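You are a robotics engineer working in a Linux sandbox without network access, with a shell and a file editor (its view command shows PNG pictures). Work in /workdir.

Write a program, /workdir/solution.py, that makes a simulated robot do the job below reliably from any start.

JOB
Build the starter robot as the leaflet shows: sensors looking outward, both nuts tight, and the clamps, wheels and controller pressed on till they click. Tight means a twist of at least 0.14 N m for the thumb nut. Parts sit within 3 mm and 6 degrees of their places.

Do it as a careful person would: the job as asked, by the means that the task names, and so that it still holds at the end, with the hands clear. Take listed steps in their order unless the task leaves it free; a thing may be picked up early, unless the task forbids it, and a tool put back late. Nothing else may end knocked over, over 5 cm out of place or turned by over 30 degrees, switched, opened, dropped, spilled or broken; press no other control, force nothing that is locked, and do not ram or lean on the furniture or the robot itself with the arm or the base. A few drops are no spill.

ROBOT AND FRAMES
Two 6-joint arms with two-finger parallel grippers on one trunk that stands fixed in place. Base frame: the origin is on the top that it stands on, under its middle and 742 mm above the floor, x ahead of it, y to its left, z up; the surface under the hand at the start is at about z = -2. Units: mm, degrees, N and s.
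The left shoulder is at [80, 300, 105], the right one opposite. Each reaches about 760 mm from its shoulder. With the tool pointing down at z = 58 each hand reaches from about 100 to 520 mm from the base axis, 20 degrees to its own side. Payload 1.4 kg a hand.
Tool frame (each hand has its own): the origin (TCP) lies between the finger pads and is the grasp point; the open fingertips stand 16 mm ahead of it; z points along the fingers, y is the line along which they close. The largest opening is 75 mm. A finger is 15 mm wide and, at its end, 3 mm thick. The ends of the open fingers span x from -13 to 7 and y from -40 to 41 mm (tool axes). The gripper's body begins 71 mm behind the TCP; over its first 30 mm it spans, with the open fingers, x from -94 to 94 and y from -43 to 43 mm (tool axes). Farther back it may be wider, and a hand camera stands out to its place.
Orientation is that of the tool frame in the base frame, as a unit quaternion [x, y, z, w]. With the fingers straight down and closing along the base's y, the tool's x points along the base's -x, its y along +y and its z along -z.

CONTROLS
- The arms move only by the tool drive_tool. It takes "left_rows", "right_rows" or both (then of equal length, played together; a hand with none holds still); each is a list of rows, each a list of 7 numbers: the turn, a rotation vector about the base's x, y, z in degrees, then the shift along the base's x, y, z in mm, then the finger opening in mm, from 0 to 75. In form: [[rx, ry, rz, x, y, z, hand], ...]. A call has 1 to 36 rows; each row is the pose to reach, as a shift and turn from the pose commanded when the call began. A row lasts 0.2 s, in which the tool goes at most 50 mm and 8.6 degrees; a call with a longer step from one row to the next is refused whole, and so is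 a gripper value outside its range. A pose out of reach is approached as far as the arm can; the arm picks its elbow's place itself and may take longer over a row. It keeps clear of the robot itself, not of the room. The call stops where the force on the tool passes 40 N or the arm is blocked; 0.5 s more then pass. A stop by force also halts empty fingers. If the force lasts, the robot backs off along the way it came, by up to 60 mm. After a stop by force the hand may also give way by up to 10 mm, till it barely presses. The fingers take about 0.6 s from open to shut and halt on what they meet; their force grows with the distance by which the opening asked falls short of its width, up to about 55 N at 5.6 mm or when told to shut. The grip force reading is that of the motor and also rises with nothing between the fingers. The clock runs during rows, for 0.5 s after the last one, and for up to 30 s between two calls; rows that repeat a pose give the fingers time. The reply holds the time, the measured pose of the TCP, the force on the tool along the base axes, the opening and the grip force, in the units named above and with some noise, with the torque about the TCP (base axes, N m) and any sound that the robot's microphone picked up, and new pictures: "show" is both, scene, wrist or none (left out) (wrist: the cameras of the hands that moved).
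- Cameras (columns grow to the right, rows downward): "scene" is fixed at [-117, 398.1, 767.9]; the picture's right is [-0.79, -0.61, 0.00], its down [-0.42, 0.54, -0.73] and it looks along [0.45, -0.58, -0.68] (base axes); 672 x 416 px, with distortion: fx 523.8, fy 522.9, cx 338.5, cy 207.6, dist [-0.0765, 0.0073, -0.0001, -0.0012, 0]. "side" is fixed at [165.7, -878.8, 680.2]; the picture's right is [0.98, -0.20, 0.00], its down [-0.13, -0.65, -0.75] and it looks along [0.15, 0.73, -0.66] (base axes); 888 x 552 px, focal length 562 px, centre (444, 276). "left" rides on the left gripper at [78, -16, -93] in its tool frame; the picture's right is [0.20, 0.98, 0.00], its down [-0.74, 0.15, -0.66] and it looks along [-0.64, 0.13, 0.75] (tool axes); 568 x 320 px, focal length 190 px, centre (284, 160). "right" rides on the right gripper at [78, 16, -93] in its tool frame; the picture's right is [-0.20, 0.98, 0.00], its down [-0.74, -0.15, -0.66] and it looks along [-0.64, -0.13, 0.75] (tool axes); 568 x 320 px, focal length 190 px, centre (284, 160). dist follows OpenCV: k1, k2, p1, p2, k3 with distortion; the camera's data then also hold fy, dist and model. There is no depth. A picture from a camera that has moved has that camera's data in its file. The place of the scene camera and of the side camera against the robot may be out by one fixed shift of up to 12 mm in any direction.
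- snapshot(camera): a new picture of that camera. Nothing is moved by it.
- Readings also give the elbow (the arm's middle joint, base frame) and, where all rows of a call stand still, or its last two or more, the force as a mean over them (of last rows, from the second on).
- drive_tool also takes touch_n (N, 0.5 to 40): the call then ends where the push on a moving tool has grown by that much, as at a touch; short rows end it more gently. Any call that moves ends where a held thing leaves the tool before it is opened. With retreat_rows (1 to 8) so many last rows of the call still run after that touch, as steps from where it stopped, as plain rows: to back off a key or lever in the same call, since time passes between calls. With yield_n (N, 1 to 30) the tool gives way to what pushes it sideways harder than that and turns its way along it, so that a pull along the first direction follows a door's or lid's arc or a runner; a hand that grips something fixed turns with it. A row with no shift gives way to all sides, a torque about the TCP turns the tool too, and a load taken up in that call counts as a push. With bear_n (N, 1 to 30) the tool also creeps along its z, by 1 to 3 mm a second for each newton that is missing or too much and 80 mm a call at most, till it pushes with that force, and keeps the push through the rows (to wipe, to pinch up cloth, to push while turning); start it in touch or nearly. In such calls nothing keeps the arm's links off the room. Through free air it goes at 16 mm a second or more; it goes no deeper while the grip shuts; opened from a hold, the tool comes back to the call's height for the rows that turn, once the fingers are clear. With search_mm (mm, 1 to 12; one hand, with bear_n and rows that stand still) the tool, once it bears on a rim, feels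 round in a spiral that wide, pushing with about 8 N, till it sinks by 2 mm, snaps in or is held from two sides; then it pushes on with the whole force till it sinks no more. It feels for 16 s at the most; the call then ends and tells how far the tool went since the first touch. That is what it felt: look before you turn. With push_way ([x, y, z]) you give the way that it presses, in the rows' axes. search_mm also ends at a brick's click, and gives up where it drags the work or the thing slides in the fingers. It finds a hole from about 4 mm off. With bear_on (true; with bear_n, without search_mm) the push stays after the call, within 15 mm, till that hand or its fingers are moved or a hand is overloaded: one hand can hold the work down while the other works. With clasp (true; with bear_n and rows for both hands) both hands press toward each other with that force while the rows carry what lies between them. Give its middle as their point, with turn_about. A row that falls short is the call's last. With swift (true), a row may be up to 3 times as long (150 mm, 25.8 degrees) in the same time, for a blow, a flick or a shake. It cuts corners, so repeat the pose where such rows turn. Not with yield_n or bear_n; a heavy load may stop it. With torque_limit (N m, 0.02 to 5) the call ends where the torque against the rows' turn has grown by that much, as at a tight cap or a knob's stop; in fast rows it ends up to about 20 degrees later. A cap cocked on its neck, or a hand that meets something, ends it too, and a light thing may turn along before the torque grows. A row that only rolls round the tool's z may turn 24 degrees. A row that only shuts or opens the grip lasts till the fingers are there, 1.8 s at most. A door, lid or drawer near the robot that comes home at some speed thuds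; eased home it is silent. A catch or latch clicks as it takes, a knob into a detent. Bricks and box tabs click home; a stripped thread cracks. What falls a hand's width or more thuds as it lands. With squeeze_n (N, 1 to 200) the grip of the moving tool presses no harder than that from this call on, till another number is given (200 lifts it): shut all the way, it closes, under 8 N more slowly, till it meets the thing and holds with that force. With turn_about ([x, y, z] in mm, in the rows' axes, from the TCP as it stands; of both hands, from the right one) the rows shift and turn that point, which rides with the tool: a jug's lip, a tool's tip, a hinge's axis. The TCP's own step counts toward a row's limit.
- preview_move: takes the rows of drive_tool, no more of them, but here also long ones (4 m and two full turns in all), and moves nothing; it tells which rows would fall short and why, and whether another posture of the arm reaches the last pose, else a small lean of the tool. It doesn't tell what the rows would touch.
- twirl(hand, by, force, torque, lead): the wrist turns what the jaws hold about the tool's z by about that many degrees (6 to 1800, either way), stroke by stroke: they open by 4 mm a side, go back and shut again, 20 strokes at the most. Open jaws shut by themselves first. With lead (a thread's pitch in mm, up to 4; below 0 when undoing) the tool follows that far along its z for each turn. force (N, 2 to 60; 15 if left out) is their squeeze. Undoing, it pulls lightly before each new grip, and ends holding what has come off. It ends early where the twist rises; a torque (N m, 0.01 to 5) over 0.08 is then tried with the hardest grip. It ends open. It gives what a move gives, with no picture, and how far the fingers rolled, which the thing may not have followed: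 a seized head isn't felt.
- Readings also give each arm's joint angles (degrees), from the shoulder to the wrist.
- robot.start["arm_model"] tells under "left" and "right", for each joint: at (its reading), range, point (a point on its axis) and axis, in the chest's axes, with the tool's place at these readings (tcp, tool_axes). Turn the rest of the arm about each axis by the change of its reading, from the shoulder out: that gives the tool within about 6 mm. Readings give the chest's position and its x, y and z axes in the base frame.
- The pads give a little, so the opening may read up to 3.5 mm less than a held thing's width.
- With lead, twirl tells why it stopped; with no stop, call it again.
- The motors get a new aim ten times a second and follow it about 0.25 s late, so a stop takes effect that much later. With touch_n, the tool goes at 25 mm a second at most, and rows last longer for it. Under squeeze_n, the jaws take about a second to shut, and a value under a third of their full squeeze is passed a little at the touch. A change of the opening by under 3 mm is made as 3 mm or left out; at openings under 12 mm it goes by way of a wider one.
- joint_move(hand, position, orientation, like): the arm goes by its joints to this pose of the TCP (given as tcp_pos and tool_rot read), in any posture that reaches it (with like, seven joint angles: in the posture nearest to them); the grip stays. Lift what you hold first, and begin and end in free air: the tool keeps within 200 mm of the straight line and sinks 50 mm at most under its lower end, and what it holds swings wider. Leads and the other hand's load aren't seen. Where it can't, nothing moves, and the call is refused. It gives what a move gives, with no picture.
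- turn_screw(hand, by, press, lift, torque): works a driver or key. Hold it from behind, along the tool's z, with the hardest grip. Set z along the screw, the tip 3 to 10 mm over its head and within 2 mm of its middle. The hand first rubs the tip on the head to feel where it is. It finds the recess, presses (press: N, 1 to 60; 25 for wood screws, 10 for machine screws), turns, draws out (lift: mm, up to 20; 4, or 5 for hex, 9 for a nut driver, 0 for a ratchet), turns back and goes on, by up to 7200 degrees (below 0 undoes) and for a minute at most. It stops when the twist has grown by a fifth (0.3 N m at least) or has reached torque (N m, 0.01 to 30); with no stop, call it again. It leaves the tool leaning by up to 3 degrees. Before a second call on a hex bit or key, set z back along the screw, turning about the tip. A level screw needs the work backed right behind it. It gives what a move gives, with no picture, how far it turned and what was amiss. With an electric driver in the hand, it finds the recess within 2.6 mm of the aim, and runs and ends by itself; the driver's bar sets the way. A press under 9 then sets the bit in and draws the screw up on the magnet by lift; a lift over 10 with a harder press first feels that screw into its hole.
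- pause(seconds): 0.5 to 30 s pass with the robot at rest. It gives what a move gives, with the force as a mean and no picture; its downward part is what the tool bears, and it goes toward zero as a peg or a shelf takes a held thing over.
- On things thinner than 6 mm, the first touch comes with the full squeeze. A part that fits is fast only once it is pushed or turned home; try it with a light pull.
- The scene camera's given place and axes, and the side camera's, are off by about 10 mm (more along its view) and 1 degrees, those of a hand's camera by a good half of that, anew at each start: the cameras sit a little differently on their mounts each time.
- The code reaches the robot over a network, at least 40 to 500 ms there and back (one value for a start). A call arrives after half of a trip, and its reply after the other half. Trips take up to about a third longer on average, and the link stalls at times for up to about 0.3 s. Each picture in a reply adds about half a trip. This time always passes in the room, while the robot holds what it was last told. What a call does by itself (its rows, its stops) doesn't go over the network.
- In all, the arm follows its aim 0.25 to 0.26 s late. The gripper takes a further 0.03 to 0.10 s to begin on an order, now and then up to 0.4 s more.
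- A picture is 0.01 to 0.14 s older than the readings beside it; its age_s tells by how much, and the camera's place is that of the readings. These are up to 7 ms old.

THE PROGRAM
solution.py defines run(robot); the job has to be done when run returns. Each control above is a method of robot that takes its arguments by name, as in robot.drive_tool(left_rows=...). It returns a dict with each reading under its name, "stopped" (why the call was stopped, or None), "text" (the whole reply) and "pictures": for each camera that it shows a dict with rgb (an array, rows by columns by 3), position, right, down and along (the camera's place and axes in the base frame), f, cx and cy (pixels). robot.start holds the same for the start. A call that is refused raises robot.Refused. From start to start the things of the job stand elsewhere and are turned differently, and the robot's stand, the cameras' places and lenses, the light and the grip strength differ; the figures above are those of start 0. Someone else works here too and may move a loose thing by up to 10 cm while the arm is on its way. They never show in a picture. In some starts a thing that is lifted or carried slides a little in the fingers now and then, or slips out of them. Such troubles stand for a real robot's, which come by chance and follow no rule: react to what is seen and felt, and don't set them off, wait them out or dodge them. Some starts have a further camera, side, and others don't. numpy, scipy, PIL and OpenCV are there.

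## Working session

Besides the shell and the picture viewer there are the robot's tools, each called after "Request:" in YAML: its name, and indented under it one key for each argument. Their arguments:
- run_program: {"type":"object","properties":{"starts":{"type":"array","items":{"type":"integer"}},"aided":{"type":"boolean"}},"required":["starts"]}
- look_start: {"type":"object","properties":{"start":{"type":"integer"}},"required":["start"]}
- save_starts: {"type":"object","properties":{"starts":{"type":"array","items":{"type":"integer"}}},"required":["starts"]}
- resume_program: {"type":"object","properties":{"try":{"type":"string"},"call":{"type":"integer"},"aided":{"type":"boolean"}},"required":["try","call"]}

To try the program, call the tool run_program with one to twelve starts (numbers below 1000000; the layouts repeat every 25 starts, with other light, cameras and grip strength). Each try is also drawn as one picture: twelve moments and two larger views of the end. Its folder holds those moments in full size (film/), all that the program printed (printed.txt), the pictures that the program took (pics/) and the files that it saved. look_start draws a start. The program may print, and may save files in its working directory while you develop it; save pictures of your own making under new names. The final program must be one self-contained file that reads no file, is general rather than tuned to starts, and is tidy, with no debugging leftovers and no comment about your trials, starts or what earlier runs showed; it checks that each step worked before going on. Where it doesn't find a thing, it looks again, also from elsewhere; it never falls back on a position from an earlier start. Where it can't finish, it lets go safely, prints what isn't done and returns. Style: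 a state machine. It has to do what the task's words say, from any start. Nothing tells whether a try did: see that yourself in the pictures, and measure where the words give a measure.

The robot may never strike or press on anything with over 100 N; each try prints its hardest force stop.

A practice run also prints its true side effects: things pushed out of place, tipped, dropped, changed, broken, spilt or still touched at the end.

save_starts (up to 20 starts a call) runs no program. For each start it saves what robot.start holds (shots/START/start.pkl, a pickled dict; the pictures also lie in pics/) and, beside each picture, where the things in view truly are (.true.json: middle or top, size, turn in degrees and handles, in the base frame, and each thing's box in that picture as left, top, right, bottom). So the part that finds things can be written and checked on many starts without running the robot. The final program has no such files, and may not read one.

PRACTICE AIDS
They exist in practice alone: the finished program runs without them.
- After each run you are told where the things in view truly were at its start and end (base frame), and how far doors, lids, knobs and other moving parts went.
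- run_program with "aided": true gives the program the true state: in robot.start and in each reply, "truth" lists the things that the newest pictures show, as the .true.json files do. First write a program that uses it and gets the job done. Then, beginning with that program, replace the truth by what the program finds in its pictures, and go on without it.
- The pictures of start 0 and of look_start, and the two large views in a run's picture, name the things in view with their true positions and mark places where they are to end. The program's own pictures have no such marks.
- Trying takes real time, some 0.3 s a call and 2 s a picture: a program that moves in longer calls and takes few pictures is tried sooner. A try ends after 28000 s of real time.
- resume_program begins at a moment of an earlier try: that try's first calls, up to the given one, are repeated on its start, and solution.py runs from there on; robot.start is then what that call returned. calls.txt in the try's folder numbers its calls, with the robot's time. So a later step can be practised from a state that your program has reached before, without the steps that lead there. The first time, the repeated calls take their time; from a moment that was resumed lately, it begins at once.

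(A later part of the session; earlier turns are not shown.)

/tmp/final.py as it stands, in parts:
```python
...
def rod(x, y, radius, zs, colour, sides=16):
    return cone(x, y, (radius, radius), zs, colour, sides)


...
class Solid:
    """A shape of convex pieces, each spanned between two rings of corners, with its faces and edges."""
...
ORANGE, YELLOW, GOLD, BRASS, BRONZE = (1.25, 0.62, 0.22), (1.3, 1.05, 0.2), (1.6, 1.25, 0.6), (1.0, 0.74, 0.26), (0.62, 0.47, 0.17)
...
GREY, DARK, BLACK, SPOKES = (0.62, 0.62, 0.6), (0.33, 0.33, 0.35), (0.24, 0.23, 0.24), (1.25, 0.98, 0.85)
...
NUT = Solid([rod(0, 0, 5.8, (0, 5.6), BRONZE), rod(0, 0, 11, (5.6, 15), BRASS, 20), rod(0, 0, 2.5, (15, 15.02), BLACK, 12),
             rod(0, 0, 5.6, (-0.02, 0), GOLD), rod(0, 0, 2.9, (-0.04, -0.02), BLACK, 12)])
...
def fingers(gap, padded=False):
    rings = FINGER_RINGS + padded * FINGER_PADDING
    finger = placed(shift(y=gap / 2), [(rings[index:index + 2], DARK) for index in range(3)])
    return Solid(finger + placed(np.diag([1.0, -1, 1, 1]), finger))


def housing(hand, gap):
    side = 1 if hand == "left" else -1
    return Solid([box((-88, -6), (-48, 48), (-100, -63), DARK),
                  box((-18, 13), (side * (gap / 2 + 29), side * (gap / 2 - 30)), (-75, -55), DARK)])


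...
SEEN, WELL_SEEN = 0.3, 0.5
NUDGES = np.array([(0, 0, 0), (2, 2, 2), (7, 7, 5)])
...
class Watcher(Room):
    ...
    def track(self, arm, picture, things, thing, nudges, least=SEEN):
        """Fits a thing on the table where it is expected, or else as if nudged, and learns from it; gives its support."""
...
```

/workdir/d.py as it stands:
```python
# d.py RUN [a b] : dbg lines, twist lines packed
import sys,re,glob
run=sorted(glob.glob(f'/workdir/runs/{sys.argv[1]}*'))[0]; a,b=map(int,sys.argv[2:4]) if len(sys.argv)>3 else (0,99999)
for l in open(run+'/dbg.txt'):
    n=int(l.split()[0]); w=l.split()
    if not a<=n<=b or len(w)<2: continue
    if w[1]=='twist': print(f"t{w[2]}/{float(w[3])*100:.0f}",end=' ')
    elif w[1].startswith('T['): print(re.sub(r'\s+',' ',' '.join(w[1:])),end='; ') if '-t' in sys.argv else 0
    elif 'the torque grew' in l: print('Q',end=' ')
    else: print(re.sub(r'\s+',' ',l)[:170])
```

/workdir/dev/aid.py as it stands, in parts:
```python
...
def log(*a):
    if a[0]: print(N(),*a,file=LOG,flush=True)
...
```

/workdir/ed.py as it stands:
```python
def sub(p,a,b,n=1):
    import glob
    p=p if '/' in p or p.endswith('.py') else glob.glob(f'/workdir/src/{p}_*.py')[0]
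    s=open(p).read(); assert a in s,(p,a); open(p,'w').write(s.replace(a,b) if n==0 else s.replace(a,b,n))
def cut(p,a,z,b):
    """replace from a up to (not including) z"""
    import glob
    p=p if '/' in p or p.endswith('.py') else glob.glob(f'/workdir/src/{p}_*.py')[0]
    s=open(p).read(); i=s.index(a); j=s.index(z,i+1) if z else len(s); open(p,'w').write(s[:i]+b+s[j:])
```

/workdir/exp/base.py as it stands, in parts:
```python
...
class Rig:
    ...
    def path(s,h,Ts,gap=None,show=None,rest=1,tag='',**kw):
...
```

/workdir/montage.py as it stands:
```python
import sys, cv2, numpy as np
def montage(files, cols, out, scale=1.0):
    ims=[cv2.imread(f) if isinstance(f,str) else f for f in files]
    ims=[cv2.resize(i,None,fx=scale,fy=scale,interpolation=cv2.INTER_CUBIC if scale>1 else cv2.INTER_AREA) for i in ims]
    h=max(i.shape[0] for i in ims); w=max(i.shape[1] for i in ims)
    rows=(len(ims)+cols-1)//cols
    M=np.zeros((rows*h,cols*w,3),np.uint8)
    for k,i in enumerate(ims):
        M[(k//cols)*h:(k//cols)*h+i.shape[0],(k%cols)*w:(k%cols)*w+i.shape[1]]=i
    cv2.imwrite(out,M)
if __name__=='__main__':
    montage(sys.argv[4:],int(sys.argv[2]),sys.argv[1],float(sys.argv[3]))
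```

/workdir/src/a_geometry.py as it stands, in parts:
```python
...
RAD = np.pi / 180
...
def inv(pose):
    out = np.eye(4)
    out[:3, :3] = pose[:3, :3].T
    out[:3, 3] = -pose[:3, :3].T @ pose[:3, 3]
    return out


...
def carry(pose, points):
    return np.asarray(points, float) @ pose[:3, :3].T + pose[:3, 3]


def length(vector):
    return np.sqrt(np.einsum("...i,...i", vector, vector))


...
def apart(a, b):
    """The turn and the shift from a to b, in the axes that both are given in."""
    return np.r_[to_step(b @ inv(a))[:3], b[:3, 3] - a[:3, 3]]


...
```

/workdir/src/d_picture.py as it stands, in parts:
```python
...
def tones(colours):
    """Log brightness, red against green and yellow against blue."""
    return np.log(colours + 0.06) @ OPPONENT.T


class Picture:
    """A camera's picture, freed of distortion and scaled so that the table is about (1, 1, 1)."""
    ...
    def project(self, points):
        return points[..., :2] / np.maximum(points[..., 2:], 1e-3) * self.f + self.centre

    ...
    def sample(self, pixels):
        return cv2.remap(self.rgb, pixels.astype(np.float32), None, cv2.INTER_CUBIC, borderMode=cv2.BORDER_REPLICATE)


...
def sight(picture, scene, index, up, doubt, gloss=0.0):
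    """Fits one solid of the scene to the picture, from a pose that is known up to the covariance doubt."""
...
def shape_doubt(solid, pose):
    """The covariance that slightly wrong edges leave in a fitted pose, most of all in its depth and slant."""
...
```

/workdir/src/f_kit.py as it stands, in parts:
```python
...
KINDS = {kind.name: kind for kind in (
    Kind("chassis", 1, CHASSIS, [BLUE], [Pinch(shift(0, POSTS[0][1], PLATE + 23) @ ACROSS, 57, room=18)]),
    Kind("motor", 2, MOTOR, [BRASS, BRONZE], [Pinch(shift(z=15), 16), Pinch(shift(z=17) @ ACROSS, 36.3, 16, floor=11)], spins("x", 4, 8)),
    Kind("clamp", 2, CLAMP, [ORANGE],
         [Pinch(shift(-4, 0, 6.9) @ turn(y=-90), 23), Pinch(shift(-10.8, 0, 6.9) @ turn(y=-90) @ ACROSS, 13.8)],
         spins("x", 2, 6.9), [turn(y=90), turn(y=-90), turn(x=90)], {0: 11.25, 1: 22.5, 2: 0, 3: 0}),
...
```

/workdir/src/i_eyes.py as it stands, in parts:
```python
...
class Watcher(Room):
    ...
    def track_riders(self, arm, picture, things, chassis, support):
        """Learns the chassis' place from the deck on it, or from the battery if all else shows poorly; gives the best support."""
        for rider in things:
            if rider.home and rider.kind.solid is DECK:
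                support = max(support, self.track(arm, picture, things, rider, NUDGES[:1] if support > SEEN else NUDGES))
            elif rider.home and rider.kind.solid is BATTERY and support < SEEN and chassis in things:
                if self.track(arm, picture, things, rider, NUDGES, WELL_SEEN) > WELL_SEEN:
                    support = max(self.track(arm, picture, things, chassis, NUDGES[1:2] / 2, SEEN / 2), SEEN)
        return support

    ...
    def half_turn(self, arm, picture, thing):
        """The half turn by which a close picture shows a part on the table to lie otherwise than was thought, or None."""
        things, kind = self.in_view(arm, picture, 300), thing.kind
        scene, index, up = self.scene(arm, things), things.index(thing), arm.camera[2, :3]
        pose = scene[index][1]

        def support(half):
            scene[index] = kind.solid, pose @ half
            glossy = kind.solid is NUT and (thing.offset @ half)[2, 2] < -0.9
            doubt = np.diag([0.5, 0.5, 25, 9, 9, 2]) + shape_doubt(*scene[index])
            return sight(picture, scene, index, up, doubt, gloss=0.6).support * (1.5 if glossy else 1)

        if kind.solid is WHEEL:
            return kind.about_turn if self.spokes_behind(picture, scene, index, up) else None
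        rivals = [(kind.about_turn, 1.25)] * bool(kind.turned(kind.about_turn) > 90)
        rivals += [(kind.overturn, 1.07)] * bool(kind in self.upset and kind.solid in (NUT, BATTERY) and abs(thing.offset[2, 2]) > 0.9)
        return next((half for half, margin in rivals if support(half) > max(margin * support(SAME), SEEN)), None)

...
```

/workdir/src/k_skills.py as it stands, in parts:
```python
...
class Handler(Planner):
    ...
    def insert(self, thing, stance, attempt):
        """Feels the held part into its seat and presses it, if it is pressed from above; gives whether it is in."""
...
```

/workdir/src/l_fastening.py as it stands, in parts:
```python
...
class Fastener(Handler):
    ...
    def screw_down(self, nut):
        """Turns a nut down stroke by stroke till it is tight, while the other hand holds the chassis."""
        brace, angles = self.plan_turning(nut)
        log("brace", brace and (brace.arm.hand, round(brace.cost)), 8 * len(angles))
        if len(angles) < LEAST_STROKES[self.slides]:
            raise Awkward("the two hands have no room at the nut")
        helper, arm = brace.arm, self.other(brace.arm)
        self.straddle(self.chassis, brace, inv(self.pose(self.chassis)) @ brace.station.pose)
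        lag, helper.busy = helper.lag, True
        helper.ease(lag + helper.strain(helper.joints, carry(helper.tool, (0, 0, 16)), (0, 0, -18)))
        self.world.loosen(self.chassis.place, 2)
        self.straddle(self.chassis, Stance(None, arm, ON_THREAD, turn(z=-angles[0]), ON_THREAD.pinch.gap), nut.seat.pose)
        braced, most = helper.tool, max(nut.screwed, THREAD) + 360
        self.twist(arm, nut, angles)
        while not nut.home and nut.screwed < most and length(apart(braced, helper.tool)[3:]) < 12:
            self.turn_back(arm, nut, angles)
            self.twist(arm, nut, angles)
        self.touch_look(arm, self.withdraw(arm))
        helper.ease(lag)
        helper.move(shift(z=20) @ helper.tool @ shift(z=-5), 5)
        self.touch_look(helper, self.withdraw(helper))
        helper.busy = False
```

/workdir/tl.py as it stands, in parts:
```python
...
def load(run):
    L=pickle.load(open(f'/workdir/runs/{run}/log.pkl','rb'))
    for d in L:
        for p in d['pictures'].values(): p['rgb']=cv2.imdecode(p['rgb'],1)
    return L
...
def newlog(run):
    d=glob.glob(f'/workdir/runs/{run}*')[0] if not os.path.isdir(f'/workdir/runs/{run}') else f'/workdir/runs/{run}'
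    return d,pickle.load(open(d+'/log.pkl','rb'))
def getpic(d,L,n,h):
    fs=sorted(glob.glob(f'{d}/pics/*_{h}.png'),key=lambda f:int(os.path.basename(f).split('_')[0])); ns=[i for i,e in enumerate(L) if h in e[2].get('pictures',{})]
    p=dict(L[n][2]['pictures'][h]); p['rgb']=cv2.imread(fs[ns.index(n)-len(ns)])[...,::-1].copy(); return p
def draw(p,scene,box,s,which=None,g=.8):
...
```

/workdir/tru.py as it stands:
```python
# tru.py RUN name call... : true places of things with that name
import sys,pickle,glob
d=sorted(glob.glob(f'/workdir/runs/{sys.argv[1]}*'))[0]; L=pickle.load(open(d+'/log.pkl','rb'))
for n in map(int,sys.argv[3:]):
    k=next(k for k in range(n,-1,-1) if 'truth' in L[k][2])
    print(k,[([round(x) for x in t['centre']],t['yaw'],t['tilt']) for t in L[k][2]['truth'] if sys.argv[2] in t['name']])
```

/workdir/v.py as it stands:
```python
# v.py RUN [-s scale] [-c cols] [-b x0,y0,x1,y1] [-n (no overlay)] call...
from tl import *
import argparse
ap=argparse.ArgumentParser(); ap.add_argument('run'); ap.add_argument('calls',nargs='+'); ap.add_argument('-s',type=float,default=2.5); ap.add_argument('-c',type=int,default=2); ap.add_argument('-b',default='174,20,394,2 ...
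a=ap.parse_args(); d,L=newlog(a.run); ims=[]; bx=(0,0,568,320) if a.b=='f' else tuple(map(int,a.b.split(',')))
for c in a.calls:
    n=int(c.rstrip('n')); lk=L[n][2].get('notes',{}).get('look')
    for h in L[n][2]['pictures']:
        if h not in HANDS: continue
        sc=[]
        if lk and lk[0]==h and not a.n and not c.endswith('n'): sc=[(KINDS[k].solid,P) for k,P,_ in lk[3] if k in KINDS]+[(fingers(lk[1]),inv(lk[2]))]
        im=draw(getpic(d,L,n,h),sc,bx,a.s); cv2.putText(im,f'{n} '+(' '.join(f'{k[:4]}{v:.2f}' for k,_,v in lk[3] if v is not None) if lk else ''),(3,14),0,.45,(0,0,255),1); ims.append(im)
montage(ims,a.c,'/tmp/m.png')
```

View /tmp/m.png

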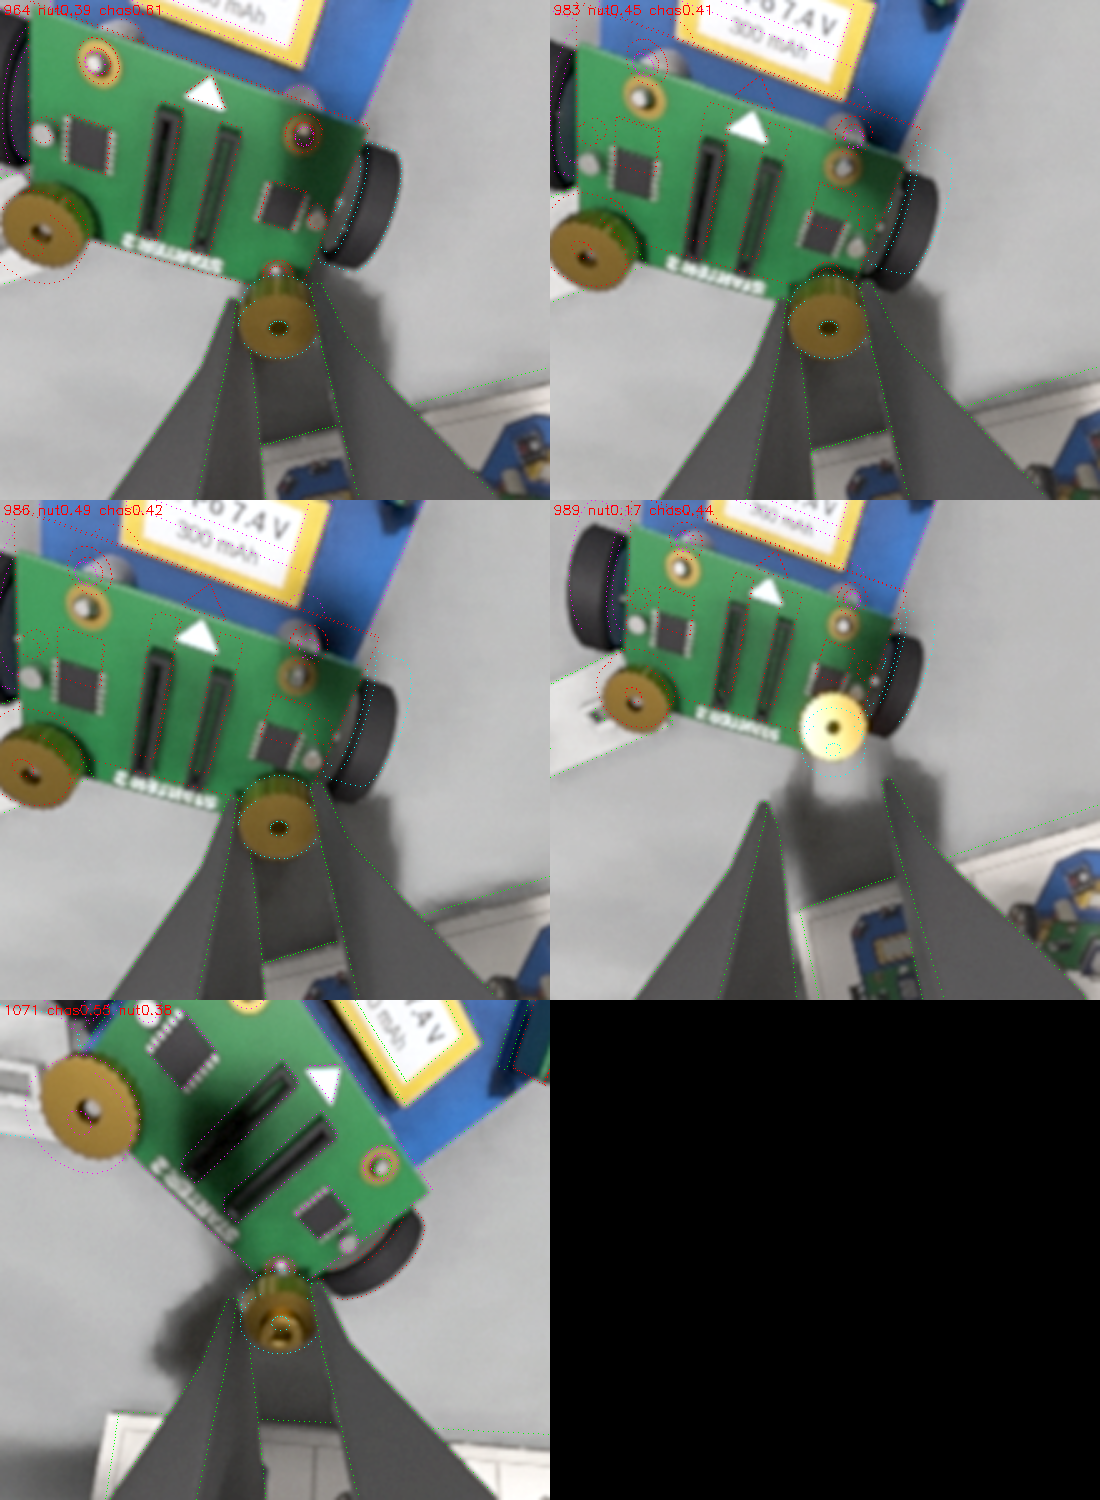

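```bash
cd /workdir && sed -n 128,186p src/d_picture.py; grep -n "^NUT" -A3 src/c_shapes.py; python3 d.py 057_start96 1035 1574 | grep "plan\|set\|TROUB\|looking\|slide" | cut -c1-110; python3 cl.py 057_start96 1040 1058 | cut -c1-150 | head -20
```

```text
@dataclass
class Sighting:
    """A solid's pose in a camera, the share of its edges that was seen, and normal equations for a step from the guess."""
    pose: np.ndarray
    support: float = 0.0
    weakest: float = 0.0
    count: int = 0
    weight: np.ndarray = None
    pull: np.ndarray = None

    def step(self, solid, doubt):
        """The likeliest step from a guess with this covariance; next to nothing is made of the solid's apparent size."""
        return doubt @ np.linalg.solve(np.eye(6) + self.weight @ (doubt + 8 * shape_doubt(solid, self.pose)), self.pull)


def sight(picture, scene, index, up, doubt, gloss=0.0):
    """Fits one solid of the scene to the picture, from a pose that is known up to the covariance doubt."""
    scene = list(scene)
    solid, guess = scene[index]
    pose, firmness = guess, np.linalg.inv(doubt + np.eye(6) * 1e-4)
    middle = carry(pose, solid.middle)
    slide = picture.f / middle[2] * np.c_[np.eye(2), -middle[:2] / middle[2]] @ pose[:3, :3] @ restep(shift(*solid.middle))[3:]
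    scatter = slide @ doubt @ slide.T + np.eye(2) * 0.1
    stages = [(5, (1.8, 1.4, 1.1)), (3, (0.9, 0.7, 0.6, 0.6))]
    if np.trace(scatter) > 2:
        reach = int(min(3 * np.sqrt(np.trace(scatter)) + 2, 30))
        match = Match(picture, scene, index, up, reach, gloss)
        if match.count < 8:
            return Sighting(pose)
        moves = np.mgrid[-reach:reach + 1:1.3, -reach:reach + 1:1.3].reshape(2, -1).T
        blur = np.clip(np.sqrt(np.trace(doubt[:3, :3])) * RAD * solid.radius * picture.f / middle[2], 1.2, 3)
        oddness = (moves @ np.linalg.inv(scatter) * moves).sum(1)
        move = moves[(match.votes(moves @ match.across.T, blur) / (1 + oddness / 30)).argmax()]
        pose = pose @ to_pose(doubt @ slide.T @ np.linalg.solve(scatter, move))
        stages = [(9, (3.5, 3, 2.5))] * int(blur > 1.5) + stages
    for reach, blurs in stages:
        scene[index] = solid, pose
        match = Match(picture, scene, index, up, reach, gloss)
        if match.count < 8:
            return Sighting(pose)
        for blur in blurs:
            weight, pull = match.pull(pose, blur)
            pose = pose @ to_pose(np.linalg.solve(weight + firmness, pull + firmness @ to_step(inv(pose) @ guess)))
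    weight, pull = match.pull(pose, 0.6)
    soften = np.linalg.inv(np.eye(6) + weight @ shape_doubt(solid, pose))
    return Sighting(pose, *match.support(pose), match.count, soften @ weight, soften @ (pull + weight @ to_step(inv(guess) @ pose)))


def shape_doubt(solid, pose):
    """The covariance that slightly wrong edges leave in a fitted pose, most of all in its depth and slant."""
    ray, share = solid.middle - inv(pose)[:3, 3], 0.6 / np.median(solid.high - solid.low)
    along, about, doubt = np.outer(unit(ray), unit(ray)), restep(shift(*-solid.middle)), np.zeros((6, 6))
    doubt[:3, :3] = (share ** 2 * (np.eye(3) - along) + (0.2 / solid.radius) ** 2 * along) / RAD ** 2
    doubt[3:, 3:] = 0.1 ** 2 * np.eye(3) + share ** 2 * np.outer(ray, ray)
    return about @ doubt @ about.T


43:NUT = Solid([rod(0, 0, 5.8, (0, 5.6), BRONZE), rod(0, 0, 11, (5.6, 15), BRASS, 20), rod(0, 0, 2.5, (15, 15.02), BLACK, 12),
44-             rod(0, 0, 5.6, (-0.02, 0), GOLD), rod(0, 0, 2.9, (-0.04, -0.02), BLACK, 12)])
45-CONTROLLER = Solid([box((-10.5, 10.5), (-19, 19), (8.3, 9.9), NAVY), box((-7, 7), (-13, 5.1), (9.9, 18.8), STEEL),
46-                    box((-4, 4), (13.7, 19.5), (9.9, 12.9), WHITE),
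1039 TROUBLE Lost('the nut is not where it was') [('fasten', 2734), ('screw_down', 2579), ('twist', 2542)] 
1053 plan nut 1 right [308. -80.] [303.8 -34.8] [0, 0] 
1141 TROUBLE Trouble('the nut does not go in') [('deliver', 2675), ('fit', 2412)] 
1143 plan nut 0 right [305.5 -37. ] [304.8 -35. ] [0] 
1229 TROUBLE Trouble('the nut does not go in') [('deliver', 2675), ('fit', 2412)] 
1236 set 0.1 
1240 looking after nut 
1248 plan nut 64 left [ 287.6 -120.6] [285. 192.5] [0, 11] 
1261 TROUBLE Lost('the nut is not where it was') [('take', 2670), ('pick', 2129)] 
1273 plan nut 3 right [ 286.7 -122.3] [305.2 -34.5] [0, 0] 
1363 TROUBLE Trouble('the nut does not go in') [('deliver', 2675), ('fit', 2412)] 
1370 set -1.4 
1374 plan nut 4 right [ 260.3 -199.3] [305.7 -35. ] [0, 0] 
1473 TROUBLE Trouble('the nut does not go in') [('deliver', 2675), ('fit', 2412)] 
1475 plan nut 3 right [305.6 -36.2] [305.4 -34.6] [0] 
1545 TROUBLE Awkward('the two hands have no room at the nut') [('fasten', 2734), ('screw_down', 2571)] 
1545 slide left [ 0. 0. 30. 45. -15. 0.] 0 4 10 19 
1567 TROUBLE Lost('the chassis is not where it was') [('fasten', 2734), ('screw_down', 2577), ('straddle', 211
1040 joint r 0 [294. -26.  59.] gap 33.4 F [-0.  0. -0.]   
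1041 drive r 4 [296. -28.  88.] gap 33.4 F [-2. -1. -1.]   
1042 joint l 0 [229.  34.  23.] gap 0.0 F [ 0. -1.  0.]   
1043 drive l 9 [198.  50.  78.] gap 0.0 F [ 0.  1. -1.]   
1044 drive r 23 [ 192. -300.  110.] gap 33.4 F [-0. -1.  0.]   
1045 drive l 24 [291.  73. 106.] gap 14.1 F [-0. -0.  0.]   
1046 drive l 11 [193. 299. 107.] gap 14.1 F [ 1.  0. -0.]   
1047 drive r 18 [283. -63. 105.] gap 14.4 F [-0.  0. -0.]   
1048 drive r 12 [287. -56. 104.] gap 14.4 F [-0. -0. -0.]   
1049 drive r 19 [ 191. -300.  106.] gap 14.4 F [-0.  0.  1.]   
1050 drive l 15 [266. -46. 104.] gap 14.1 F [-0.  1.  1.]   
1051 drive l 14 [194. 298. 107.] gap 14.1 F [ 0. -0.  0.]   
1052 drive r 13 [290. -59. 107.] gap 14.4 F [-1. -2. -0.]   
1053 drive r 10 [ 342. -125.  103.] gap 14.4 F [-1.  0.  0.]   
1054 drive r 17 [307. -72.  68.] gap 36.5 F [1. 0. 1.]   chas0.47 nut0.61
1055 drive r 3 [306. -66.  51.] gap 36.5 F [-0. -1. -0.]   chas0.47 nut0.53
1056 drive r 4 [306. -66.  42.] gap 36.5 F [1. 0. 0.]   
1057 drive r 4 [306. -66.  31.] gap 36.5 F [0. 1. 0.]   chas0.47 nut0.58
```

```bash
cd /workdir && python3 v.py 057_start96 -s 4 -c 4 -b 245,70,325,190 1054 1057 1065 1274 1277 948 951 960 && echo ok; cat t_flip.py | head -30
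```

```text
ok
from tl import *
def colour_fit(pic,sc,i,up):
    so,P=sc[i]; c=pic.project(carry(P,so.corners)); lo,hi=c.min(0),c.max(0)
    px=np.mgrid[lo[0]:hi[0]:40j,lo[1]:hi[1]:40j].reshape(2,-1).T; px=px[pic.holds(px)]
    o,_,col=render(sc,pic.rays(px),up); k=o==i
    e,s=tones(col[k]),tones(np.maximum(pic.sample(px[k][None])[0],0))
    return e,s
R=collections.defaultdict(list)
for d in sorted(glob.glob('runs/039_*')+glob.glob('runs/040_*')+glob.glob('runs/03[0-4]_*')):
    L=pickle.load(open(d+'/log.pkl','rb'))
    for l in open(d+'/dbg.txt'):
        w=l.split()
        if len(w)>2 and w[1]=='plan': kind=w[2]
        if len(w)>2 and w[1]=='picked' and kind in sys.argv[1:]:
            ns=[n for n in range(int(w[0])-14,int(w[0])) if n>=0 and 'look' in L[n][2].get('notes',{})][-4:-1]; out=[]
            for n in ns:
                lk=L[n][2]['notes']['look']; pic=Picture(getpic(d,L,n,lk[0]))
                it=[(k,P) for k,P,_ in lk[3] if k in KINDS and P[2,3]>30 and length(P[:3,3])<300]
                sc=[(KINDS[k].solid,P) for k,P in it]+[(fingers(lk[1]),inv(lk[2]))]
                C=[P for k,P,_ in lk[3] if k=='chassis'][0]
                i=min([i for i,(k,P) in enumerate(it) if k==kind],key=lambda i:length(carry(lk[2]@it[i][1],sc[i][0].middle)[:2]))
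                so,P=sc[i]
                if kind=='wheel':
                    e,s=colour_fit(pic,sc,i,C[:3,2]); k=e[:,0]>-.9
                    out.append(f"{'S' if inv(P)[0,3]>0 else 'p'}{k.sum()} "+(f"{np.percentile(s[k,1],92)-np.percentile(s[k,1],30):.2f}" if k.sum()>5 else '-'))
                    continue
                ab=restep(shift(*-so.middle)); D=ab@np.diag([.7,.7,3,1.5,1.5,1])**2@ab.T; v=[]
                for F in (SAME,shift(*so.middle)@turn(z=180)@shift(*-so.middle)):
                    sc[i]=(so,P@F); s=sight(pic,sc,i,C[:3,2],D,gloss=.6); v.append(s.support)
                out.append(f'{v[0]:.2f}/{v[1]:.2f}')
```

View /tmp/m.png

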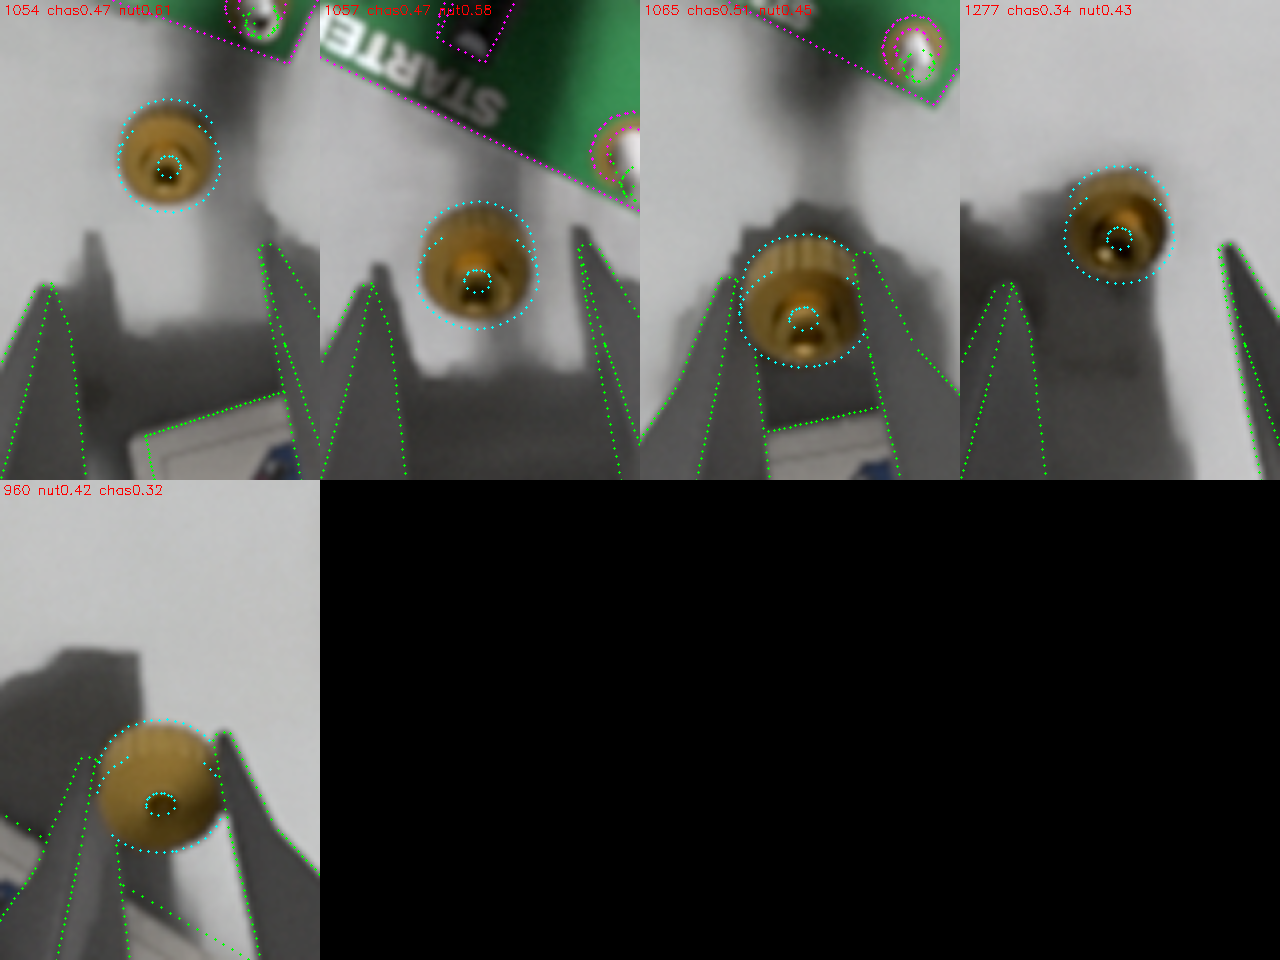

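```bash
cd /workdir && cat > t_nf.py <<'E'
from tl import *
def rough(pic,P):
    rings=[[(r*np.cos(a),r*np.sin(a),15) for a in np.arange(0,360,10)*RAD] for r in (5,6,7,8)]
    light=tones(np.maximum(pic.sample(pic.project(carry(P,rings))),0))[...,0]
    sp=np.abs(np.fft.rfft(light))[:,3:9]/36
    return np.sqrt((sp**2).sum(1).mean()*2)
up=[];dn=[]
for d in sorted(glob.glob('runs/04*_*')+glob.glob('runs/05*_*')):
    if not os.path.exists(d+'/dbg.txt') or not os.path.exists(d+'/log.pkl'): continue
    L=None; kind=None
    for l in open(d+'/dbg.txt'):
        w=l.split()
        if len(w)>2 and w[1]=='plan' and w[2]=='nut':
            L=L or pickle.load(open(d+'/log.pkl','rb')); out=[]
            for n in [n for n in range(int(w[0])+1,min(int(w[0])+14,len(L))) if 'look' in L[n][2].get('notes',{})][:3]:
                lk=L[n][2]['notes']['look']; it=[(P,s) for k,P,s in lk[3] if k=='nut' and s]
                if not it: continue
                P=min(it,key=lambda e:length(carry(lk[2]@e[0],NUT.middle)[:2]))[0]; C=[P for k,P,_ in lk[3] if k=='leaflet'][0]
                z=P[:3,2]@C[:3,2]
                if abs(z)<.5: continue
                out.append(round(float(rough(Picture(getpic(d,L,n,lk[0])),P if z>0 else P@KINDS['nut'].overturn))*np.sign(z)*1000))
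            if out:
                up.append(out[0])
                if max(out)>45 or min(out)<0: print(d[5:],w[0],out)
print(len(up),np.percentile(np.abs(up),(5,25,50,75,85,90)))
E
python3 t_nf.py 2>&1 | tail -40
```

```text
055_start81 898 [52, 50, 49]
055_start83 714 [81, 63, 61]
055_start83 899 [26, 52, 45]
055_start83 921 [53, 40, 42]
055_start85 616 [63, 39, 50]
055_start85 619 [39, 50, 86]
055_start85 641 [63, 63, 63]
055_start85 852 [61, 39, 59]
055_start86 630 [19, 75, 56]
055_start86 749 [82, 38, 43]
055_start87 565 [54, 42, 52]
055_start87 826 [65, 74, 58]
055_start87 850 [55, 39, 61]
055_start88 570 [115, 110, 113]
055_start88 760 [24, 39, 46]
057_start100 1140 [76, 105, 106]
057_start89 942 [77, 72, 92]
057_start89 969 [72, 91, 114]
057_start90 623 [64, 76, 67]
057_start90 808 [87, 50, 65]
057_start91 643 [50, 39, 51]
057_start91 795 [115, 106, 49]
057_start94 742 [125, 95, 93]
057_start94 976 [96, 78, 95]
057_start95 600 [49, 62, 66]
057_start95 831 [36, 81, 47]
057_start95 850 [138, 80, 109]
057_start96 740 [48, 68, 63]
057_start96 947 [49, 19, 28]
057_start96 1053 [63, 151, 133]
057_start96 1143 [162, 180, 177]
057_start96 1273 [156, 217, 200]
057_start96 1374 [160, 154, 142]
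057_start96 1475 [250, 206, 250]
057_start97 812 [43, 45, 55]
057_start97 1009 [52, 72, 64]
057_start98 691 [32, 64, 48]
057_start98 712 [29, 78, 64]
057_start98 865 [61, 78, 78]
190 [ 11.    27.    49.5   73.75  89.3  115.  ]
```

```bash
cd /workdir && cat > t_tmp.py <<'E'
from tl import *
ims=[]
for run,n0 in (('057_start94',742),('055_start88',570),('057_start95',850),('057_start91',795),('057_start100',1140),('057_start89',969),('057_start96',1273),('057_start96',1374),('057_start96',1248),('057_start96',1053)):
    d,L=newlog(run)
    for n in [n for n in range(n0+1,n0+14) if 'look' in L[n][2].get('notes',{})][:3:2]:
        lk=L[n][2]['notes']['look']; it=[(P,s) for k,P,s in lk[3] if k=='nut' and s]
        P=min(it,key=lambda e:length(carry(lk[2]@e[0],NUT.middle)[:2]))[0]; g=getpic(d,L,n,lk[0]); c=Picture(g).project(carry(P,NUT.middle)).astype(int)
        im=draw(g,[(NUT,P)],(c[0]-25,c[1]-25,c[0]+25,c[1]+25),3.6); cv2.putText(im,f'{run[9:]} {n}',(3,14),0,.45,(0,0,255),1); ims.append(im)
montage(ims,6,'/tmp/m.png')
E
python3 t_tmp.py && sed -n 1,47p src/d_picture.py
```

```text
# ------------------------------------------------------------------ matching solids with a picture

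OPPONENT = np.array([[1 / 3, 1 / 3, 1 / 3], [1, -1, 0], [0.5, 0.5, -1]], np.float32)


def tones(colours):
    """Log brightness, red against green and yellow against blue."""
    return np.log(colours + 0.06) @ OPPONENT.T


class Picture:
    """A camera's picture, freed of distortion and scaled so that the table is about (1, 1, 1)."""

    def __init__(self, data):
        some = data["rgb"][::3, ::3].reshape(-1, 3).astype(float)
        pale = some[np.argsort(2 * some.min(1) - some.max(1))[len(some) * 3 // 5:]]
        white = np.maximum(np.median(pale, 0), 20)
        self.rgb = (data["rgb"] / white).astype(np.float32)
        self.f, self.centre = data["f"], np.array([data["cx"], data["cy"]]) - 0.5
        if "dist" in data:
            lens = np.array([[self.f, 0, self.centre[0]], [0, self.f, self.centre[1]], [0, 0, 1]])
            self.rgb = cv2.undistort(self.rgb, lens, np.array(data["dist"], float))
        self.size = np.array(self.rgb.shape[1::-1])

    def project(self, points):
        return points[..., :2] / np.maximum(points[..., 2:], 1e-3) * self.f + self.centre

    def rays(self, pixels):
        return np.c_[(pixels - self.centre) / self.f, np.ones(len(pixels))]

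    def holds(self, pixels, margin=2):
        return ((pixels > margin) & (pixels < self.size - 1 - margin)).all(-1)

    def sample(self, pixels):
        return cv2.remap(self.rgb, pixels.astype(np.float32), None, cv2.INTER_CUBIC, borderMode=cv2.BORDER_REPLICATE)


def render(scene, rays, up):
    """What the rays meet among (solid, pose) pairs: its index or -1, its depth and its shaded colour."""
    nearest, owner, colour = np.full(len(rays), 1e-4), np.full(len(rays), -1), np.ones((len(rays), 3))
    for index, (solid, pose) in enumerate(scene):
        nearness, faces = solid.cast(pose, rays)
        hit = np.flatnonzero(nearness > nearest)
        light = 0.62 + solid.normals[faces[hit]] @ (pose[:3, :3].T @ (0.28 * up - (0, 0, 0.13)))
        nearest[hit], owner[hit], colour[hit] = nearness[hit], index, solid.colours[faces[hit]] * light[:, None]
    return owner, 1 / nearest, colour
```

View /tmp/m.png

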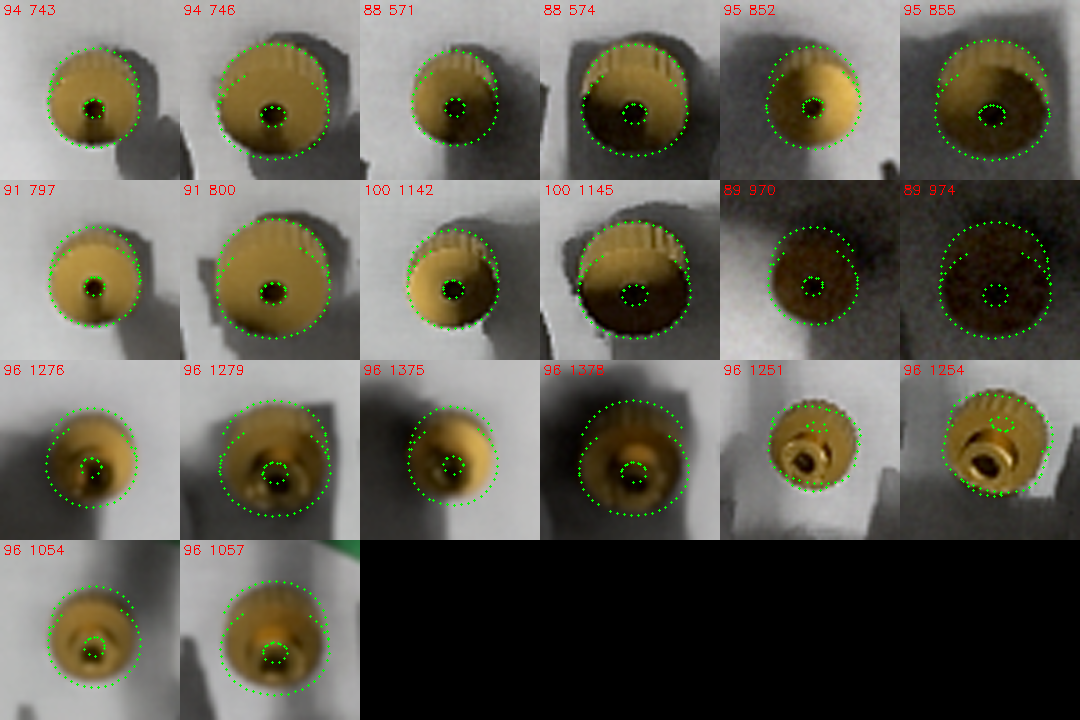

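```bash
cd /workdir && cat > t_nf.py <<'E'
from tl import *
N2=Solid([rod(0,0,11,(5.6,15),BRASS,20),rod(0,0,2.5,(15,15.02),BLACK,12),rod(0,0,2.9,(-0.04,-0.02),BLACK,12)])
OV=KINDS['nut'].overturn
def rough(pic,P):
    rings=[[(r*np.cos(a),r*np.sin(a),15) for a in np.arange(0,360,10)*RAD] for r in (5,6,7,8)]
    light=tones(np.maximum(pic.sample(pic.project(carry(P,rings))),0))[...,0]
    sp=np.abs(np.fft.rfft(light))[:,3:9]/36
    return np.sqrt((sp**2).sum(1).mean()*2)
def sup(pic,so,P,up,k):
    D=np.diag([0.5,0.5,25,9,9,2*k])+k*shape_doubt(so,P)
    return sight(pic,[(so,P)],0,up,D,gloss=.6).support
R=[]
for d in sorted(glob.glob('runs/04*_*')+glob.glob('runs/05*_*')):
    if not os.path.exists(d+'/dbg.txt') or not os.path.exists(d+'/log.pkl'): continue
    L=None; kind=None
    for l in open(d+'/dbg.txt'):
        w=l.split()
        if len(w)>2 and w[1]=='plan' and w[2]=='nut' and ',' in l:
            L=L or pickle.load(open(d+'/log.pkl','rb'))
            for j,n in enumerate([n for n in range(int(w[0])+1,min(int(w[0])+14,len(L))) if 'look' in L[n][2].get('notes',{})][:3]):
                lk=L[n][2]['notes']['look']; it=[(P,s) for k,P,s in lk[3] if k=='nut' and s]
                if not it: continue
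                P=min(it,key=lambda e:length(carry(lk[2]@e[0],NUT.middle)[:2]))[0]; up=[P for k,P,_ in lk[3] if k=='leaflet'][0][:3,2]
                z=P[:3,2]@up
                if abs(z)<.5: continue
                P=P if z>0 else P@OV; pic=Picture(getpic(d,L,n,lk[0]))
                R.append((d[5:],n,j,z<0 or ('057_start96' in d and n>1040),rough(pic,P),*[sup(pic,so,P@OV,up,k)/(sup(pic,so,P,up,k)+.01) for so,k in ((NUT,1),(N2,1),(N2,.2))]))
for r in R:
    if r[3]: print(*r[:3],*[f'{v:.2f}' for v in r[4:]])
np.set_printoptions(precision=2)
for j in range(3): print(j,np.percentile([r[4:] for r in R if not r[3] and r[2]==j],(50,90,97,100),axis=0).T.tolist().__repr__()[:0],np.percentile([r[4:] for r in R if not r[3] and r[2]==j],(50,90,97,100),axis=0).T.ravel())
E
time python3 t_nf.py 2>&1 | tail -40
```

```text
057_start96 1054 0 0.06 0.67 0.94 1.00
057_start96 1055 1 0.15 0.64 0.93 1.04
057_start96 1057 2 0.13 0.62 0.92 0.96
057_start96 1276 0 0.16 0.66 1.07 1.27
057_start96 1277 1 0.22 0.88 1.17 1.34
057_start96 1279 2 0.20 0.92 1.24 1.47
057_start96 1375 0 0.16 0.64 0.99 1.21
057_start96 1376 1 0.15 0.79 0.92 0.95
057_start96 1378 2 0.14 0.75 1.26 1.37
0  [0.05 0.11 0.14 0.39 0.5  0.54 0.74 3.36 0.88 0.97 1.01 1.22 0.89 0.98 1.02 1.22]
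1  [0.05 0.1  0.13 0.38 0.47 0.53 0.6  1.43 0.85 0.96 0.99 1.41 0.85 0.95 0.99 1.51]
2  [0.05 0.1  0.13 0.39 0.48 0.59 0.63 1.33 0.82 0.94 0.98 1.48 0.81 0.94 0.97 1.43]
real	0m36.910s
user	0m36.777s
sys	0m0.276s
```

```bash
cd /workdir && cat > t_tmp.py <<'E'
from tl import *
def go(run,ns):
    d,L=newlog(run); R=[]
    for n in ns:
        if n>=len(L) or 'look' not in L[n][2].get('notes',{}): continue
        lk=L[n][2]['notes']['look']; it=[(k,P,s) for k,P,s in lk[3] if P[2,3]>30 and length(P[:3,3])<300]
        names=[k for k,_,_ in it]
        if 'deck' not in names or 'chassis' not in names or not it[names.index('chassis')][2]: continue
        if length(it[names.index('deck')][1][:3,3]-it[names.index('chassis')][1][:3,3])>38: continue
        pic=Picture(getpic(d,L,n,lk[0])); sc=[(KINDS[k].solid,P) for k,P,_ in it]+[(fingers(lk[1]),inv(lk[2])),(housing(lk[0],lk[1]),inv(lk[2]))]; out=[n]
        for k in ('deck','chassis'):
            i=names.index(k)
            for s in (.5,7):
                g=sight(pic,sc,i,sc[i][1][:3,2],np.diag([.3,.3,s*.7,s,s,.5])**2+shape_doubt(*sc[i]),gloss=.6); out+=[g.support]
            out+=[length(apart(g.pose,sc[i][1])[3:]@sc[i][1][:3,:2])]
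        R.append(out)
    return np.array(R)
np.set_printoptions(precision=2)
print(go('057_start96',(964,971,977,981,983,986,989)))
for run in ('057_start89','057_start94','057_start97','055_start83','057_start100'):
    R=go(run,range(600,1400,4)); print(run,len(R),np.percentile(R[:,1],(2,10,50)),np.percentile(R[:,4],(2,10,50)))
    print(R[(R[:,3]>2.5)][:5])
E
time python3 t_tmp.py 2>&1 | tail -42
```

```text
[[964.     0.53   0.53   0.72   0.64   0.61   0.14]
 [971.     0.53   0.53   0.73   0.68   0.68   0.25]
 [981.     0.15   0.5    8.07   0.43   0.44   0.63]
 [983.     0.15   0.5    8.14   0.42   0.43   0.5 ]
 [986.     0.15   0.48   7.95   0.42   0.43   0.11]
 [989.     0.14   0.49   7.74   0.43   0.41   0.43]]
057_start89 19 [0.26 0.27 0.32] [0.29 0.35 0.42]
[[836.     0.26   0.27   2.64   0.39   0.39   0.88]]
057_start94 33 [0.33 0.35 0.45] [0.4  0.42 0.48]
[[1012.      0.31    0.3     4.27    0.55    0.54    0.63]]
057_start97 25 [0.36 0.37 0.49] [0.33 0.36 0.55]
[]
055_start83 30 [0.1  0.11 0.44] [0.31 0.33 0.48]
[[ 968.      0.1     0.31    5.23    0.33    0.31    0.14]
 [ 988.      0.1     0.3     5.12    0.3     0.3     0.06]
 [1004.      0.11    0.32    5.4     0.35    0.35    0.21]
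 [1016.      0.11    0.32    5.51    0.32    0.34    0.12]
 [1028.      0.11    0.32    5.32    0.32    0.33    0.19]]
057_start100 30 [0.38 0.39 0.53] [0.35 0.39 0.47]
[]
real	0m30.155s
user	0m52.996s
sys	0m0.515s
```

```bash
cd /workdir && cat > /tmp/e.py <<'E'
import sys; sys.path.insert(0,'/workdir')
from ed import *
sub('i','''                support = max(support, self.track(arm, picture, things, rider, NUDGES[:1] if support > SEEN else NUDGES))
''','''                seen = self.track(arm, picture, things, rider, NUDGES[:1] if support > SEEN else NUDGES)
                if seen < SEEN < support:
                    seen = self.track(arm, picture, things, rider, NUDGES[1:], max(1.5 * seen, 0.25))
                support = max(support, seen)
''')
sub('i','(1.5 if glossy else 1)','(1.75 if glossy else 1)')
sub('i','(kind.overturn, 1.07)','(kind.overturn, 1.06)')
sub('l','''        helper.busy = False
''','''        helper.busy = False
        if nut.home:
            nut.offset = nut.seat.pose
''')
E
python3 /tmp/e.py; python3 d.py 057_start92 345 560 | cut -c1-135 | head -50; python3 tru.py 057_start92 sensor 350 365 379 389 400 422 438 453 467 503 555 | cut -c1-170
```

```text
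345 pushed [-0.1 -0.4 0.2 -0.9 0.3 0.9] 15 T[258, 112, 21]129/0 [-1 1 0]/1 
348 pushed [-0.3 -0.2 0.5 -0.9 0.5 -0.2] 20 T[258, 111, 21]130/0 [-1 0 -1]/1 
350 release 10.0 0.1 
351 fitted sensor True 1.1 0.62 T[258, 112, 21]130/0 [-1 1 -1]/1 
351 plan sensor 14 left [100.4 -33.6] [290.5 146.6] [22, 22] 
360 picked -0.8 [-0. -0.3 0.1 -0.1 -0.1 -0.5] 
364 above [-0.1 -0. 0.1 0.3 0.2 11.1] T[258, 112, 21]130/0 [ 0 0 11]/0 
365 in [ 0.1 -0.2 0.2 -0.2 0.1 4.9] [0.5 0.6 1.9] T[258, 112, 21]130/0 [-1 0 5]/0 
366 in [ 0.1 -0.1 0.3 -0.1 0.2 4.5] [0.4 0.2 2.9] T[258, 112, 21]130/0 [-1 0 5]/0 
368 pushed [ 0.1 -0.6 0.2 0.1 0.6 0.7] 15 T[258, 112, 21]130/0 [-1 1 1]/0 
371 pushed [ 0.2 -0.5 0.1 0. 0.5 -0.4] 20 T[258, 112, 21]130/0 [-1 1 -1]/0 
373 release 9.0 0.3 
374 fitted sensor True -0.0 0.49 T[258, 112, 21]130/0 [-1 1 -1]/0 
374 plan sensor 18 right [ -5. -179.8] [185. 0.] [22, 22] 
379 TROUBLE Lost('the sensor is not where it was') [('take', 2670), ('pick', 2119), ('straddle', 2113), ('watch', 2100)] 
385 plan sensor 27 right [ -4. -179.5] [185. 0.] [22, 22] 
389 TROUBLE Lost('the sensor is not where it was') [('take', 2670), ('pick', 2119), ('straddle', 2113), ('watch', 2100)] 
393 plan sensor 30 right [ -4.9 -179.5] [185. 0.] [22, 22] 
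406 picked -0.8 [ 0. 0.2 0. -0.4 -0.1 2. ] 
413 set -0.1 
415 release 9.0 0.3 
417 looking after sensor 
422 TROUBLE Unhandy('no hand can take the sensor') [('choose', 2915), ('choose', 2646), ('plan', 2072)] 
422 drag sensor [156.7 -1.6 3.9] 0 43.77185578335707 [ 0. -0.1 -1. ] 13 
433 dragged 27.3 [ 65.1 -54.6 0. ] [ 64.1 -53.7 0.8] 
438 TROUBLE Unhandy('no hand can take the sensor') [('choose', 2915), ('choose', 2646), ('plan', 2072)] 
438 drag sensor [220.3 -54.1 3.7] 0 46.63857460248059 [-0.1 0.1 -1. ] 13 
448 dragged 29.2 [20.7 7.5 0. ] [20.4 6. 1.8] 
453 TROUBLE Unhandy('no hand can take the sensor') [('choose', 2915), ('choose', 2646), ('plan', 2072)] 
453 drag sensor [241.2 -47.4 3.6] 0 47.035478696391465 [ 0. 0. -1.] 13 
462 dragged 30.0 [16.9 14.1 0. ] [16.8 15. -0.1] 
467 TROUBLE Unhandy('no hand can take the sensor') [('choose', 2915), ('choose', 2646), ('plan', 2072)] 
467 drag sensor [257.6 -30.9 3.6] 0 0 [ 0.3 -0. -0.9] 6 
473 raked [34.5 28.9 0. ] 
474 TROUBLE Unhandy('no hand can take the sensor') [('choose', 2915), ('choose', 2646), ('plan', 2072)] 
474 drag sensor [278.4 -12. 3.5] 0 46.35835678809161 [ 0. -0. -1.] 13 
483 dragged 30.4 [16.9 14.1 0. ] [15.6 12.3 -1.4] 
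488 TROUBLE Unhandy('no hand can take the sensor') [('choose', 2915), ('choose', 2646), ('plan', 2072)] 
488 drag sensor [294. -0.6 3.5] 0 37.56735521734558 [ 0.1 0.1 -1. ] 13 
498 dragged 17.6 [16.9 14.1 0. ] [16.8 14. 1.3] 
503 TROUBLE Unhandy('no hand can take the sensor') [('choose', 2915), ('choose', 2646), ('plan', 2072)] 
503 drag sensor [308.3 14.5 3.5] 0 47.069491148233766 [ 0. -0. -1.] 13 
510 dragged 30.0 [16.9 14.1 0. ] [15.7 15.7 -0.6] 
515 TROUBLE Unhandy('no hand can take the sensor') [('choose', 2915), ('choose', 2646), ('plan', 2072)] 
515 drag sensor [325.2 29.8 3.5] 0 0 [ 0.3 -0.1 -0.9] 6 
522 raked [34.5 28.9 0. ] 
523 TROUBLE Unhandy('no hand can take the sensor') [('choose', 2915), ('choose', 2646), ('plan', 2072)] 
523 drag sensor [354.8 45.6 3.5] 0 47.28649009411595 [ 0. 0.1 -1. ] 13 
534 dragged 30.4 [11. 19.1 0. ] [11.8 18.8 1.2] 
539 TROUBLE Unhandy('no hand can take the sensor') [('choose', 2915), ('choose', 2646), ('plan', 2072)] 
350 [([270, 165, 22], 175.0, 1), ([5, -182, 10], -123.0, 0), ([110, -35, 10], 97.0, 0)]
365 [([271, 165, 22], 175.0, 1), ([5, -182, 10], -123.0, 0), ([301, 147, 28], 130.0, 0)]
379 [([270, 165, 22], 175.0, 1), ([5, -182, 10], -123.0, 0), ([300, 146, 22], 130.0, 0)]
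389 [([270, 165, 22], 175.0, 1), ([5, -182, 10], -123.0, 0), ([300, 146, 22], 130.0, 0)]
400 [([270, 165, 22], 175.0, 1), ([5, -182, 10], -123.0, 0), ([300, 146, 22], 130.0, 0)]
422 [([270, 165, 22], 175.0, 1), ([166, -3, 3], 90.0, 90), ([300, 146, 22], 130.0, 0)]
438 [([270, 165, 22], 175.0, 1), ([230, -55, 3], 95.0, 90), ([300, 146, 22], 130.0, 0)]
453 [([270, 165, 22], 175.0, 1), ([250, -48, 3], 95.0, 90), ([300, 146, 22], 130.0, 0)]
467 [([270, 165, 22], 175.0, 1), ([267, -32, 3], 95.0, 90), ([300, 146, 22], 130.0, 0)]
503 [([270, 165, 22], 175.0, 1), ([317, 14, 3], 117.0, 90), ([300, 146, 22], 130.0, 0)]
555 [([270, 165, 22], 175.0, 1), ([391, 79, 3], 107.0, 90), ([300, 146, 22], 130.0, 0)]
```

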